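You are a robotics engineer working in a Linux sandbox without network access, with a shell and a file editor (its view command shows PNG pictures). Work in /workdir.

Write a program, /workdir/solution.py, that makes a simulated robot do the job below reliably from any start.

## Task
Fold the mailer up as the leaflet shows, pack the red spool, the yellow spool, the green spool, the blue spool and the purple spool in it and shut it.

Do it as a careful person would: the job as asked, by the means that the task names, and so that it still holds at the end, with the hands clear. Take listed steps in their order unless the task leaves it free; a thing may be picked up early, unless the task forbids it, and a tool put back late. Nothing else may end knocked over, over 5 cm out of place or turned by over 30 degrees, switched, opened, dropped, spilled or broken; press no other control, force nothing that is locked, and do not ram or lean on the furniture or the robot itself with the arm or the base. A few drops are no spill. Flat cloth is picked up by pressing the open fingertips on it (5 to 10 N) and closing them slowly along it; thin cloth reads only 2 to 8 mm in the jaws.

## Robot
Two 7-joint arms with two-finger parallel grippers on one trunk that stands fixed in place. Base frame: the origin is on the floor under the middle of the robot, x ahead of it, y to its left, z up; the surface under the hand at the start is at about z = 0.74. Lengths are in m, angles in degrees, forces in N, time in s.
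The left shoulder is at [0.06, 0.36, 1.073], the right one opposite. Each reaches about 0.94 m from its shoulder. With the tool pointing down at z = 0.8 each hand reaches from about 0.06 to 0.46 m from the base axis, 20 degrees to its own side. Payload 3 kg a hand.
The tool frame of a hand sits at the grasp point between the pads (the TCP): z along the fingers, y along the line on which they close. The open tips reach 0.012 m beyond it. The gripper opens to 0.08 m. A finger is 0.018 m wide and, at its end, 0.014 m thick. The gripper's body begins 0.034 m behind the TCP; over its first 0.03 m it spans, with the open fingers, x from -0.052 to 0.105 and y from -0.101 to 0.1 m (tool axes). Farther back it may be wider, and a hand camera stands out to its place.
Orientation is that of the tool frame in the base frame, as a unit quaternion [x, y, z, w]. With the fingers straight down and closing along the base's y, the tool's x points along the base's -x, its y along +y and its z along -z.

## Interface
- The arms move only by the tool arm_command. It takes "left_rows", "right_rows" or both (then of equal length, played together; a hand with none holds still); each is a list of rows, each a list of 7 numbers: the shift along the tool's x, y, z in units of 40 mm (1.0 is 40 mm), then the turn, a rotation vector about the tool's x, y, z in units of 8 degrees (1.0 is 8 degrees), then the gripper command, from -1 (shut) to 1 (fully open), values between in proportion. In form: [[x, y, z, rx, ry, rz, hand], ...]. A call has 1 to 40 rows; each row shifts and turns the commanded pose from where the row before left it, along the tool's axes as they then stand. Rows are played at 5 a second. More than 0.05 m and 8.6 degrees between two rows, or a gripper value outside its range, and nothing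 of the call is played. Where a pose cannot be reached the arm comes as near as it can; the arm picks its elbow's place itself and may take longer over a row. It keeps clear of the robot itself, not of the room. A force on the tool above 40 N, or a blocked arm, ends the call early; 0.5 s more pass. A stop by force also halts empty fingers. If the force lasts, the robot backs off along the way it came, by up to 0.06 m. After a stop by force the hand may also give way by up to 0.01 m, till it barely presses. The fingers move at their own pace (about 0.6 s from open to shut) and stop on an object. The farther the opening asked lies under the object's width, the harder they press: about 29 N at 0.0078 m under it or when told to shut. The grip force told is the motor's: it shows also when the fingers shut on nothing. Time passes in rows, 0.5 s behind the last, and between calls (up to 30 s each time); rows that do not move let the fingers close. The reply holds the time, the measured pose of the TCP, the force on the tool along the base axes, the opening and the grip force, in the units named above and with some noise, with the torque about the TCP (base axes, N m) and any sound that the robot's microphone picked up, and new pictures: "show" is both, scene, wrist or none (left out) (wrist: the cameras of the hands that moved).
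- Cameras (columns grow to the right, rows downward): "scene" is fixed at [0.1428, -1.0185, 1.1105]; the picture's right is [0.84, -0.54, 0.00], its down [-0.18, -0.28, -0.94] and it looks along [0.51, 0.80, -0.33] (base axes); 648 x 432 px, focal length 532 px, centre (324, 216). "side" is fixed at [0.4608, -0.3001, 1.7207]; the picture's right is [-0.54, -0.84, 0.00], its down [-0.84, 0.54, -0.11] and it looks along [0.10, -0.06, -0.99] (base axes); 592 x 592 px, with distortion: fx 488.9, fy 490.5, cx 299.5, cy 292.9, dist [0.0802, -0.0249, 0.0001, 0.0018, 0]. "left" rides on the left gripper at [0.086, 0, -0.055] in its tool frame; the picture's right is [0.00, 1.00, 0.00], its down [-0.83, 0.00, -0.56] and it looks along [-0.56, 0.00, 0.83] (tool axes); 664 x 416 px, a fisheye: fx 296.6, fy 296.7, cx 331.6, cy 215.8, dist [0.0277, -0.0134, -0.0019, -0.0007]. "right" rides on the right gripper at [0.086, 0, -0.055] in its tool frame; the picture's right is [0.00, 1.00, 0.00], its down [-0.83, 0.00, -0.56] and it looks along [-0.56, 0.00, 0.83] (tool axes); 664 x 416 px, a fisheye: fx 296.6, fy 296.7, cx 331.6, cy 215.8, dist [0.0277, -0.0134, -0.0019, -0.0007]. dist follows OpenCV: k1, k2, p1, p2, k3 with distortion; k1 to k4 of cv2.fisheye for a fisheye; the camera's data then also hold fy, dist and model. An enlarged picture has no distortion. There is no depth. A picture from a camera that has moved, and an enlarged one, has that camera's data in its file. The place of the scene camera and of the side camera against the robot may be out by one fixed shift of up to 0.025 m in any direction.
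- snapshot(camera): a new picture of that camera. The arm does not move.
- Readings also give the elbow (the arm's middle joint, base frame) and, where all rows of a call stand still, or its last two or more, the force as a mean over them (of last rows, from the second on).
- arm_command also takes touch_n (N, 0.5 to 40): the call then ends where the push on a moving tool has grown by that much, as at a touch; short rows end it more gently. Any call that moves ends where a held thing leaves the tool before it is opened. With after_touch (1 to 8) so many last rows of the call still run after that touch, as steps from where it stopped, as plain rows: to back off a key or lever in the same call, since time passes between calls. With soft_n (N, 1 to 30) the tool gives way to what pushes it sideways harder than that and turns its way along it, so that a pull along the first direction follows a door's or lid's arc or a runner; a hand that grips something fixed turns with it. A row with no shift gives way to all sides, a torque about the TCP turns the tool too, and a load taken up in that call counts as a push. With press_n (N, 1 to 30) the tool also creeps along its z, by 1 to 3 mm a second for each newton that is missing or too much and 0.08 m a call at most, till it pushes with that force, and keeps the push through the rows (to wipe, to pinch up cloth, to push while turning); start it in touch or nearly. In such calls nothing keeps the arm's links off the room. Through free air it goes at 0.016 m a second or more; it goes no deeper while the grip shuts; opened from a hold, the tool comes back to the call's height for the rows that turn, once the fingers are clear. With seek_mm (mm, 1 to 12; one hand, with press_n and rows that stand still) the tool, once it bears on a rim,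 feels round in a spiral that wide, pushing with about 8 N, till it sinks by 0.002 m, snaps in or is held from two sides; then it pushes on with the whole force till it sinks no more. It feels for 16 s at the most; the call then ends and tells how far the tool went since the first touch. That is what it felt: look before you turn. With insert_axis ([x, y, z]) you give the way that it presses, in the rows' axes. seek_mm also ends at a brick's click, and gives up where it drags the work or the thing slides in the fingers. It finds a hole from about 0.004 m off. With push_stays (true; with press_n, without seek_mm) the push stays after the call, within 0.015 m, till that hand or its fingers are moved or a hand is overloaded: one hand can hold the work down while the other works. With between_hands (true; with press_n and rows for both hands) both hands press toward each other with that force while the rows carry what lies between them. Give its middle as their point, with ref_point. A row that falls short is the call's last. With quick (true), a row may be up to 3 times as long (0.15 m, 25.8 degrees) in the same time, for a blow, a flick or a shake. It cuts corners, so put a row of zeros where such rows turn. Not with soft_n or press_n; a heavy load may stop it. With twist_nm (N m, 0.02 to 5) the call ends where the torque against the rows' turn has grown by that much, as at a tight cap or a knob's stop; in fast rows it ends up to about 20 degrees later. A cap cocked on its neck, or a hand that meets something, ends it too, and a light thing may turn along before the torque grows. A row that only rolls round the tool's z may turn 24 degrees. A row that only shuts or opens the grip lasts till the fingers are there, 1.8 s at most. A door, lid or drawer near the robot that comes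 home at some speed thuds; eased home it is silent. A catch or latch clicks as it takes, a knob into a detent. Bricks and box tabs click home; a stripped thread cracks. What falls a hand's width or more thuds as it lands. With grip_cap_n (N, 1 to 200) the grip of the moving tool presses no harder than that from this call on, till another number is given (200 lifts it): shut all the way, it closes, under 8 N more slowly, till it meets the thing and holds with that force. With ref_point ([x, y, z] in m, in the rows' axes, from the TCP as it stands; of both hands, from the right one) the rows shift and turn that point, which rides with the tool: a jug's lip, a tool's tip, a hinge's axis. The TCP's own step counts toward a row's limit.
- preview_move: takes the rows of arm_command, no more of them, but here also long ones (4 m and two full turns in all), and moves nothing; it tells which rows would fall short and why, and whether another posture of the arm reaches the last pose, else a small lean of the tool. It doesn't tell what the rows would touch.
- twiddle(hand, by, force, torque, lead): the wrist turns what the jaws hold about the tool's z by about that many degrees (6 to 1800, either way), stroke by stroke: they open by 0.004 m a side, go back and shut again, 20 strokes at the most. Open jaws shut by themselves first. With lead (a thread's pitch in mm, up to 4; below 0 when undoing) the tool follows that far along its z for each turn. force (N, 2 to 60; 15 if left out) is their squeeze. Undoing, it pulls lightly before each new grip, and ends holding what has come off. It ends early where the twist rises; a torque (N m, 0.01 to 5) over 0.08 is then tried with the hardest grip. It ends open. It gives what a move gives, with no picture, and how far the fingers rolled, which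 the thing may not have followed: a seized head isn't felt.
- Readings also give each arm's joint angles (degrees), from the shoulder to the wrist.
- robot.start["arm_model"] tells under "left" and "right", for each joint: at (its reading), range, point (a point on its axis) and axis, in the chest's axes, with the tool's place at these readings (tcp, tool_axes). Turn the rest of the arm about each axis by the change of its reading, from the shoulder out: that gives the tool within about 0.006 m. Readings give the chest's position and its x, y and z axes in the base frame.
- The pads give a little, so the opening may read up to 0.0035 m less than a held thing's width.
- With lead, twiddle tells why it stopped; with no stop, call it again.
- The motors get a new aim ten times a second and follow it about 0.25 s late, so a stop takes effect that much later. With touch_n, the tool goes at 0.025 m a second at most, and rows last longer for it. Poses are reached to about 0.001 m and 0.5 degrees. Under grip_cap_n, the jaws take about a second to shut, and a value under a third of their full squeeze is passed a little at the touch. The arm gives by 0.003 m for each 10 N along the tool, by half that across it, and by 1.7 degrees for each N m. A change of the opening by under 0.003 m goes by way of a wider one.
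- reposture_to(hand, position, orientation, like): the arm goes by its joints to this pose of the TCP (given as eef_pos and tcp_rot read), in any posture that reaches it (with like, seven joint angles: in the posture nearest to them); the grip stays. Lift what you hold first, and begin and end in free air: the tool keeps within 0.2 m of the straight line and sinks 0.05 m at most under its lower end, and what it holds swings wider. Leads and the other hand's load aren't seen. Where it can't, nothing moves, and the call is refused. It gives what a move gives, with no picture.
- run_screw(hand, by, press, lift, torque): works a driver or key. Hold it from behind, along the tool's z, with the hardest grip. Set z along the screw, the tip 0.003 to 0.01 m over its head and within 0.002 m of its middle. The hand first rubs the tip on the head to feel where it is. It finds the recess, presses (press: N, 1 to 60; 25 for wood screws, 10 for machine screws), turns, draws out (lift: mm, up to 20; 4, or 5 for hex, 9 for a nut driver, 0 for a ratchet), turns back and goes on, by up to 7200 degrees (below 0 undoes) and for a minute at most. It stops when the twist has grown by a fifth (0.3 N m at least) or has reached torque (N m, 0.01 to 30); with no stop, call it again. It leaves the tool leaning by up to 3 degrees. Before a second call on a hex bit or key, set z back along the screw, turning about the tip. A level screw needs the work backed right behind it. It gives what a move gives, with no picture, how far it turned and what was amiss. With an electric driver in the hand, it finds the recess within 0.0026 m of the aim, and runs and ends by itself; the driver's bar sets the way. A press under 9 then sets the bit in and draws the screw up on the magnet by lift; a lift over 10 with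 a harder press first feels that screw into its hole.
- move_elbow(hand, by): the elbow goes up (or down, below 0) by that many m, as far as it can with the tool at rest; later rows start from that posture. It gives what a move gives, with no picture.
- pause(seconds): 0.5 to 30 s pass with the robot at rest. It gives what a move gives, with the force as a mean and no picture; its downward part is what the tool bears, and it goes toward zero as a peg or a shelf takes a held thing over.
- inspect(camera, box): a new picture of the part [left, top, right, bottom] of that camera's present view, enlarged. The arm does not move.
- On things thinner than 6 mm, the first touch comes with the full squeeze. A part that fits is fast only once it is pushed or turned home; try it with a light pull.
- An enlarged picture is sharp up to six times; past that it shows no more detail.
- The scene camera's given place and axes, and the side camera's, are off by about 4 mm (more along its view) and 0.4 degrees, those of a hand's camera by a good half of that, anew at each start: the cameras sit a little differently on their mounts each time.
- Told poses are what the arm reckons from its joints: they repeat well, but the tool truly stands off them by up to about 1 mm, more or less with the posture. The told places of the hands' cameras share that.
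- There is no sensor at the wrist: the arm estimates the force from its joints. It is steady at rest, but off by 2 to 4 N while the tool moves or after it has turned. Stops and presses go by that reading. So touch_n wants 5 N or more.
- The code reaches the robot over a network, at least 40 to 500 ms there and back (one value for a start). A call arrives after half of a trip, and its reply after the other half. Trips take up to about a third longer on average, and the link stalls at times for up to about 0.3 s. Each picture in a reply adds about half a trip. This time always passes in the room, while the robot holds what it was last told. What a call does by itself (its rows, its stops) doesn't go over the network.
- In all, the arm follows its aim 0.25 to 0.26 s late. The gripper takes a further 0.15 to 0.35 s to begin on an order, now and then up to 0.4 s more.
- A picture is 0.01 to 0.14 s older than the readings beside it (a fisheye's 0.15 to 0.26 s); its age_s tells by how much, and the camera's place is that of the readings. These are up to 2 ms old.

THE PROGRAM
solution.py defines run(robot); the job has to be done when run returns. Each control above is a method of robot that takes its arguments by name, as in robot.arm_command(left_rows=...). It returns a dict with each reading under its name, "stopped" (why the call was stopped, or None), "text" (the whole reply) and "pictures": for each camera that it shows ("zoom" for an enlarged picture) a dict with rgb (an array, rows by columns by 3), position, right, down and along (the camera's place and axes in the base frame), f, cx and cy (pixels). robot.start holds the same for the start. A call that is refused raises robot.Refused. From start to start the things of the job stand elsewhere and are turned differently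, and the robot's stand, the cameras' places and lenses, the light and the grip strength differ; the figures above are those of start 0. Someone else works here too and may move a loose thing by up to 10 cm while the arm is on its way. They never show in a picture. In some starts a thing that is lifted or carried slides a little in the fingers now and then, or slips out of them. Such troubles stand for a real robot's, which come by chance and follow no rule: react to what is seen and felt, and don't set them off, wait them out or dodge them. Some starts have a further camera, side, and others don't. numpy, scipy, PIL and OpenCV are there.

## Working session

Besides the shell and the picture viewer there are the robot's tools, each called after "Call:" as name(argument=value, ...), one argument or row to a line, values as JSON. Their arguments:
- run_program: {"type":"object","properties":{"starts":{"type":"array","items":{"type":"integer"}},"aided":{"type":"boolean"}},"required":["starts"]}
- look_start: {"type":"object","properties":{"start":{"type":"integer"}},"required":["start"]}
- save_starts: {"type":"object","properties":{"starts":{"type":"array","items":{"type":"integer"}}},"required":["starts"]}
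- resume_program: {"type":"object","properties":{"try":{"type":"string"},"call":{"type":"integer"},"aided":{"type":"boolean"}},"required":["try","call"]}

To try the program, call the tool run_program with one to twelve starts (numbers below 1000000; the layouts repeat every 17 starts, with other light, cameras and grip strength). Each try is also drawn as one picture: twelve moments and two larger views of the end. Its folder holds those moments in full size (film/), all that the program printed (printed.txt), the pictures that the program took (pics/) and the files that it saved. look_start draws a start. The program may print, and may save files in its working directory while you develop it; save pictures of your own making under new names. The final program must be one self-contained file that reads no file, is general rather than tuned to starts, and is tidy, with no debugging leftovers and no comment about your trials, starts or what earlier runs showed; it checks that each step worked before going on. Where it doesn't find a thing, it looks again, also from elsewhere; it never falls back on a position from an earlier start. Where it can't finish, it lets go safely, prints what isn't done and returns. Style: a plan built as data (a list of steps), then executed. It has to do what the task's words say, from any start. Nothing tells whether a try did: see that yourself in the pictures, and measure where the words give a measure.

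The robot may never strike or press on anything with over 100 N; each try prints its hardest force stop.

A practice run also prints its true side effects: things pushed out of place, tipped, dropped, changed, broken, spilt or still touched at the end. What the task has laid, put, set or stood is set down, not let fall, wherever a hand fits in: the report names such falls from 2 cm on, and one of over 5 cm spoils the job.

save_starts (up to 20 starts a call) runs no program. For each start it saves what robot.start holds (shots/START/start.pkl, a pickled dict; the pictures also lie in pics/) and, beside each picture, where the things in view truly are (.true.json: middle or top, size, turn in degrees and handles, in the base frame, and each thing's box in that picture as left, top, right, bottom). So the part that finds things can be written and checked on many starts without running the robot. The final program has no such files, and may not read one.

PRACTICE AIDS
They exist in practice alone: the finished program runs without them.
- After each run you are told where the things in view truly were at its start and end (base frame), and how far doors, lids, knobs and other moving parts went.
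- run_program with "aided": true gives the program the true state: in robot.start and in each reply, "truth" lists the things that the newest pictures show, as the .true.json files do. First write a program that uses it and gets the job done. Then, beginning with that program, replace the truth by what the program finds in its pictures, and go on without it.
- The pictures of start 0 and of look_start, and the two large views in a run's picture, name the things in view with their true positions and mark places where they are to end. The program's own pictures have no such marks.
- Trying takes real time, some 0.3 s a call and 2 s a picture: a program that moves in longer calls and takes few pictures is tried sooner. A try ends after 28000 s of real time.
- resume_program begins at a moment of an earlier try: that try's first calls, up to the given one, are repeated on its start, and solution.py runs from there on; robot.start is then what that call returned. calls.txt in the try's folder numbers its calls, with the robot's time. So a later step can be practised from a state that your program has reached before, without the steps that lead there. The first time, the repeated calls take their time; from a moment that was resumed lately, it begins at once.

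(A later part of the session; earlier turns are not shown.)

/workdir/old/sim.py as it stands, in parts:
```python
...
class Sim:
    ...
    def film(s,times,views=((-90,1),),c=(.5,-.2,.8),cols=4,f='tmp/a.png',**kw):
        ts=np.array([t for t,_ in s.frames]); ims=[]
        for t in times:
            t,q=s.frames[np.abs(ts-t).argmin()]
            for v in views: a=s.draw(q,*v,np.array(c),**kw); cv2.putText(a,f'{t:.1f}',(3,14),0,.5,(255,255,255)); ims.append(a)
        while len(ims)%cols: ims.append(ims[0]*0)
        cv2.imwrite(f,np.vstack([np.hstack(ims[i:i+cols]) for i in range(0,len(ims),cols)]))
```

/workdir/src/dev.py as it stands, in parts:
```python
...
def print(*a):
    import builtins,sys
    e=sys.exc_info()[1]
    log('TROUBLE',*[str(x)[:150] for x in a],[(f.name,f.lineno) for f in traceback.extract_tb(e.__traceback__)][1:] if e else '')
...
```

```bash
cd /workdir; ls runs/083_start4012 runs/083_start4012/film; python3 -c "
import cv2,glob
for d in sorted(glob.glob('runs/083_*'))[:1]:
    print(cv2.imread(d+'/film.png').shape, cv2.imread(sorted(glob.glob(d+'/film/*'))[-1]).shape)
"; for s in 23004 777777; do echo == $s; grep -n -i -E "stop|force" runs/083_start$s/calls.txt | cut -c1-260 | head -30; done; head -3 runs/083_start23004/calls.txt | cut -c1-300
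```

```text
runs/083_start4012:
calls.txt
film
film.png
pics
printed.txt
solution.py

runs/083_start4012/film:
00_0s.png
01_28s.png
02_54s.png
03_95s.png
04_127s.png
05_165s.png
06_211s.png
07_261s.png
08_329s.png
09_414s.png
10_517s.png
11_626s.png
(1000, 1280, 3) (400, 640, 3)
== 23004
== 777777
1 2.3 s arm_command
2 2.3 s snapshot
3 2.5 s snapshot
```

View /workdir/runs/083_start17035/film.png

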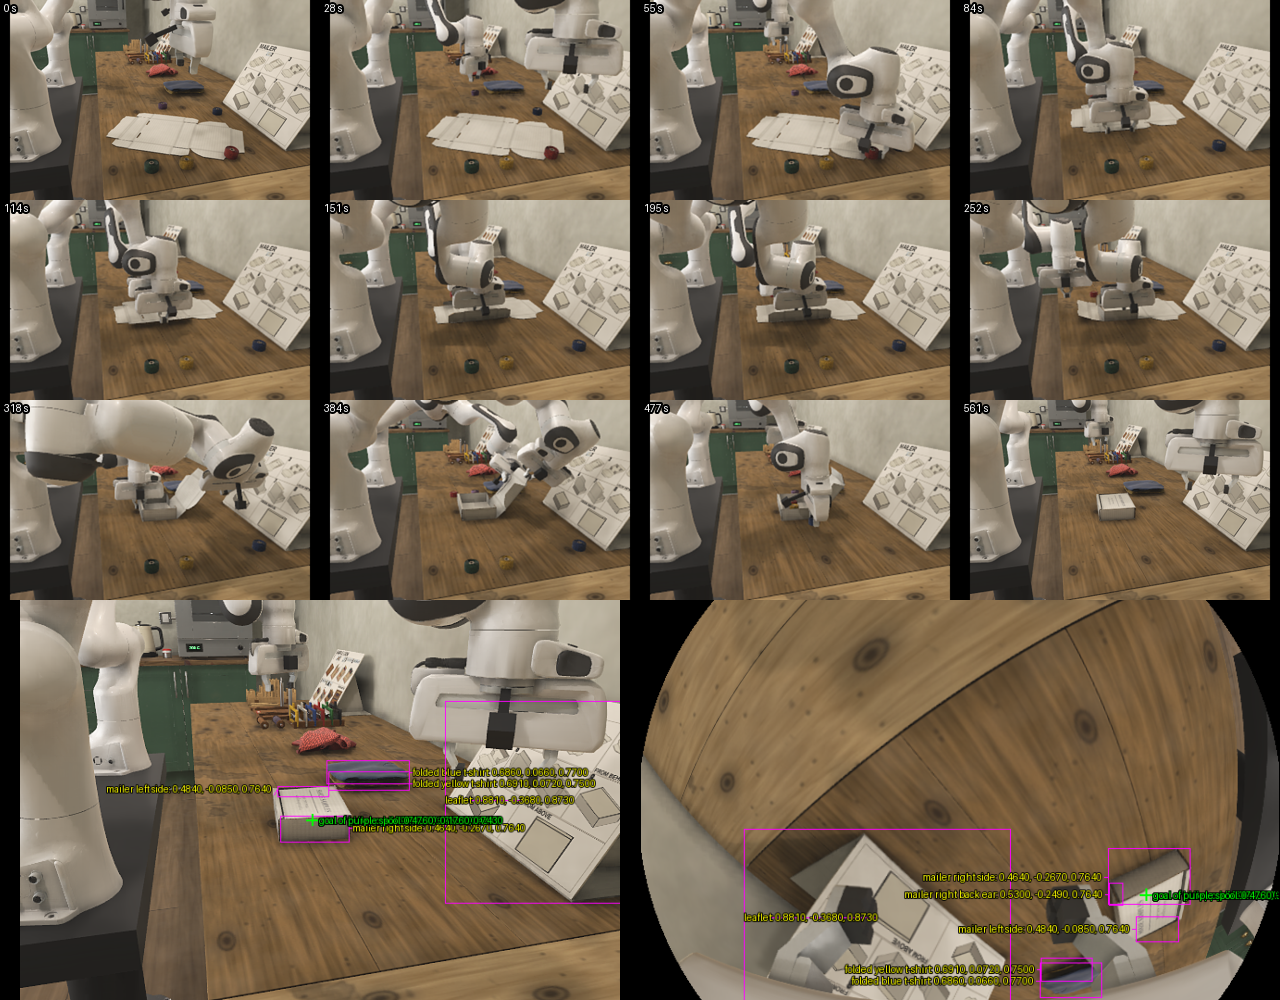

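```bash
cd /workdir; python3 -c "
import cv2,glob,numpy as np
ims=[]
for d in sorted(glob.glob('runs/083_*')):
    a=cv2.imread(sorted(glob.glob(d+'/film/*'))[-1]); a=cv2.resize(a,(640,400)); cv2.putText(a,d[14:],(5,20),0,.7,(0,255,255),2); ims.append(a)
ims+= [np.zeros_like(ims[0])]*2
cv2.imwrite('tmp/ends083.png',np.vstack([np.hstack(ims[i:i+3]) for i in range(0,12,3)]))
"; wc -c runs/083_*/printed.txt; ls runs/083_start17035/pics | tail -40; ls runs/083_start404053/pics | tail -30
```

```text
0 runs/083_start123456/printed.txt
0 runs/083_start17035/printed.txt
0 runs/083_start23004/printed.txt
0 runs/083_start250009/printed.txt
0 runs/083_start4012/printed.txt
0 runs/083_start404053/printed.txt
0 runs/083_start58331/printed.txt
0 runs/083_start77771/printed.txt
0 runs/083_start777777/printed.txt
0 runs/083_start912355/printed.txt
0 total
261_right.json
261_right.png
263_left.json
263_left.png
264_right.json
264_right.png
266_right.json
266_right.png
270_left.json
270_left.png
275_left.json
275_left.png
276_right.json
276_right.png
278_left.json
278_left.png
279_right.json
279_right.png
281_left.json
281_left.png
284_right.json
284_right.png
290_left.json
290_left.png
291_right.json
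291_right.png
293_left.json
293_left.png
294_right.json
294_right.png
296_left.json
296_left.png
297_right.json
297_right.png
303_left.json
303_left.png
314_left.json
314_left.png
315_right.json
315_right.png
285_left.json
285_left.png
286_right.json
286_right.png
288_left.json
288_left.png
289_right.json
289_right.png
292_left.json
292_left.png
295_right.json
295_right.png
300_left.json
300_left.png
301_right.json
301_right.png
303_left.json
303_left.png
304_right.json
304_right.png
306_left.json
306_left.png
307_right.json
307_right.png
313_left.json
313_left.png
325_left.json
325_left.png
326_right.json
326_right.png
```

View /workdir/tmp/ends083.png

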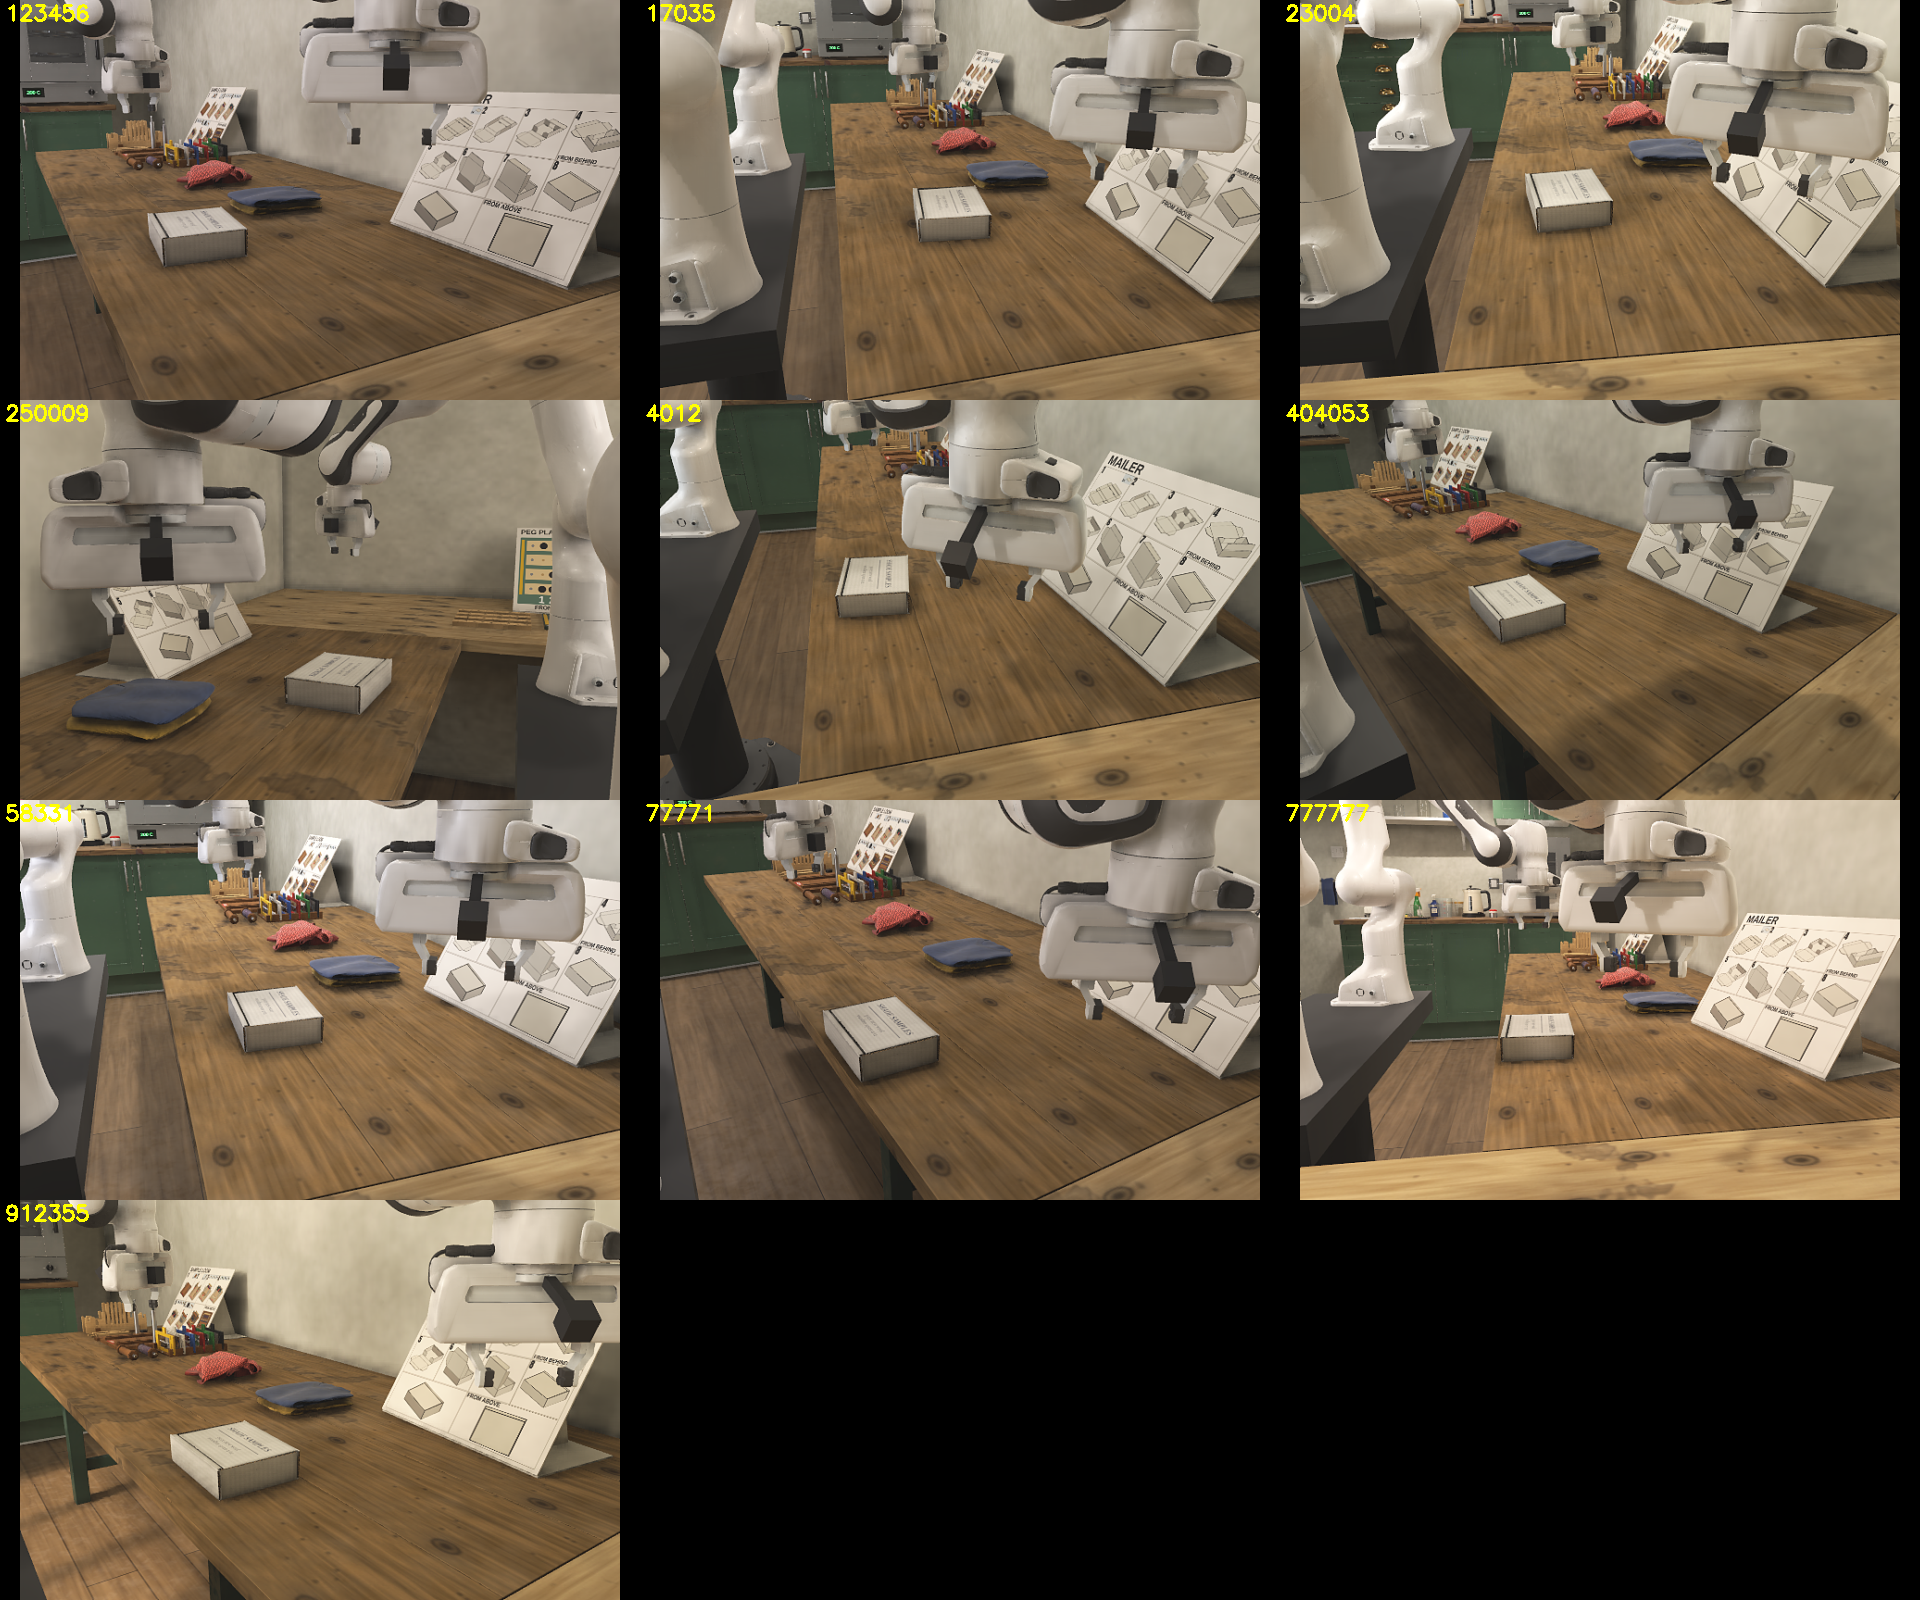

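```bash
cd /workdir; python3 -c "
import cv2,numpy as np
rows=[]
for s,ns in (('17035',['293_left','296_left','297_right']),('404053',['303_left','306_left','307_right'])):
    r=[]
    for n in ns:
        a=cv2.imread(f'runs/083_start{s}/pics/{n}.png'); a=cv2.resize(a,(664,416)); cv2.putText(a,s+' '+n,(5,20),0,.6,(0,255,255),2); r.append(a)
    rows.append(np.hstack(r))
cv2.imwrite('tmp/in083.png',np.vstack(rows))
"
```

```text
(no output)
```

View /workdir/tmp/in083.png

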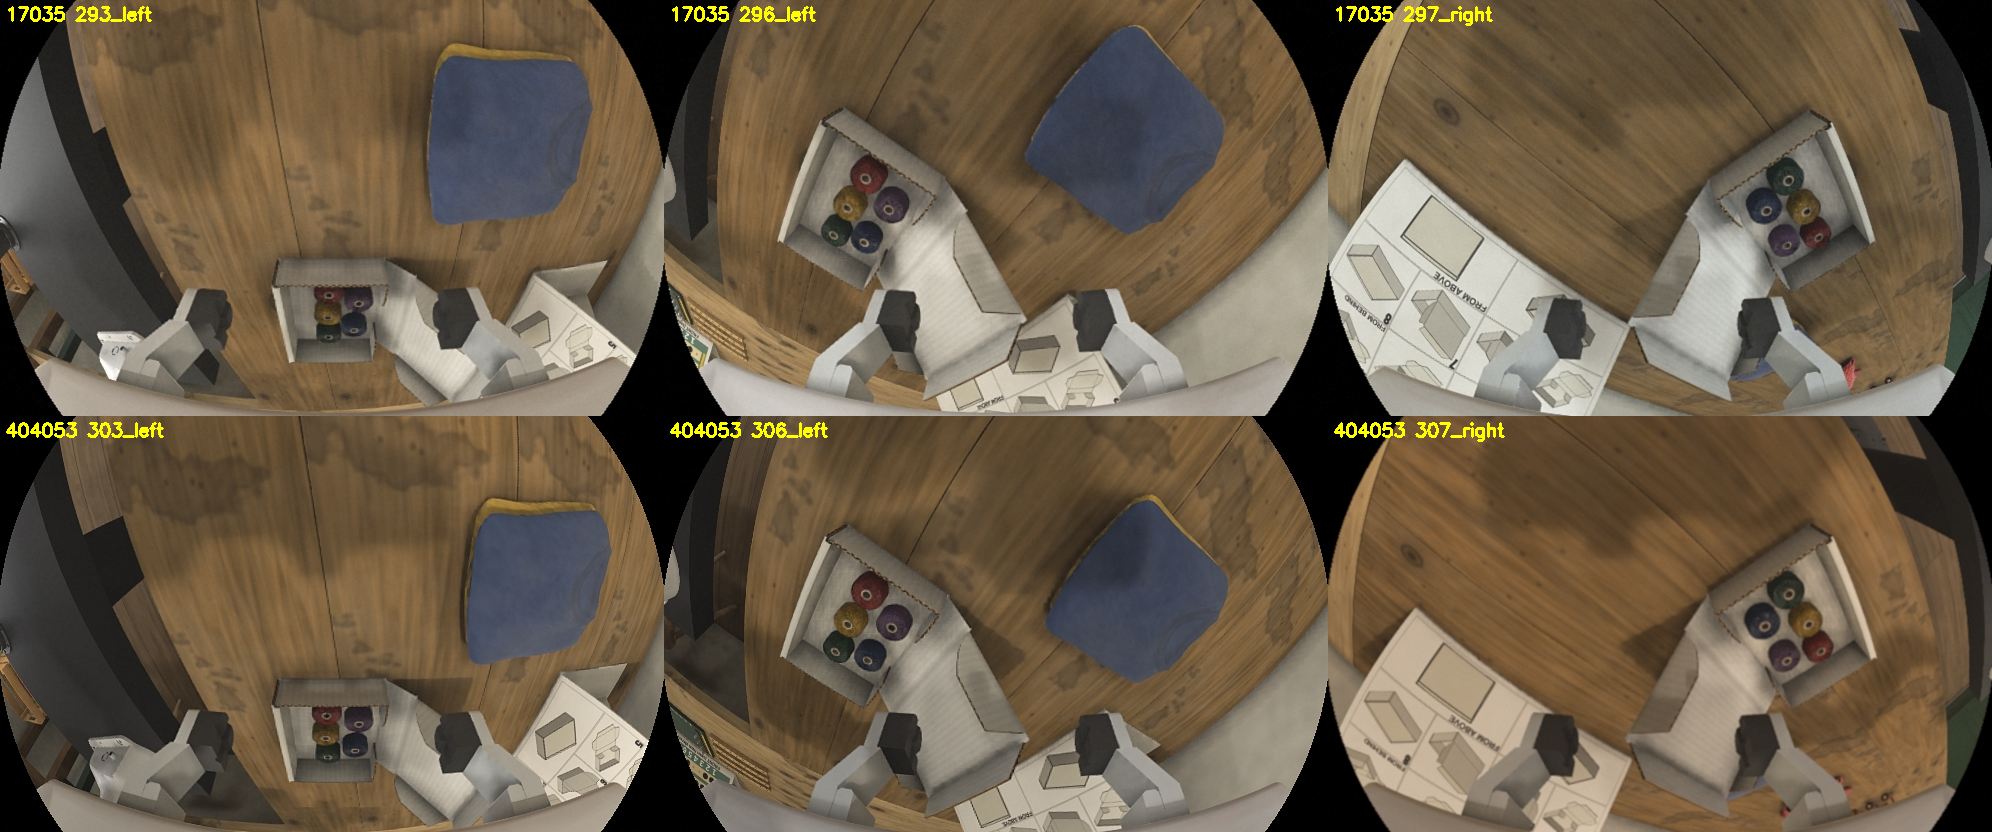

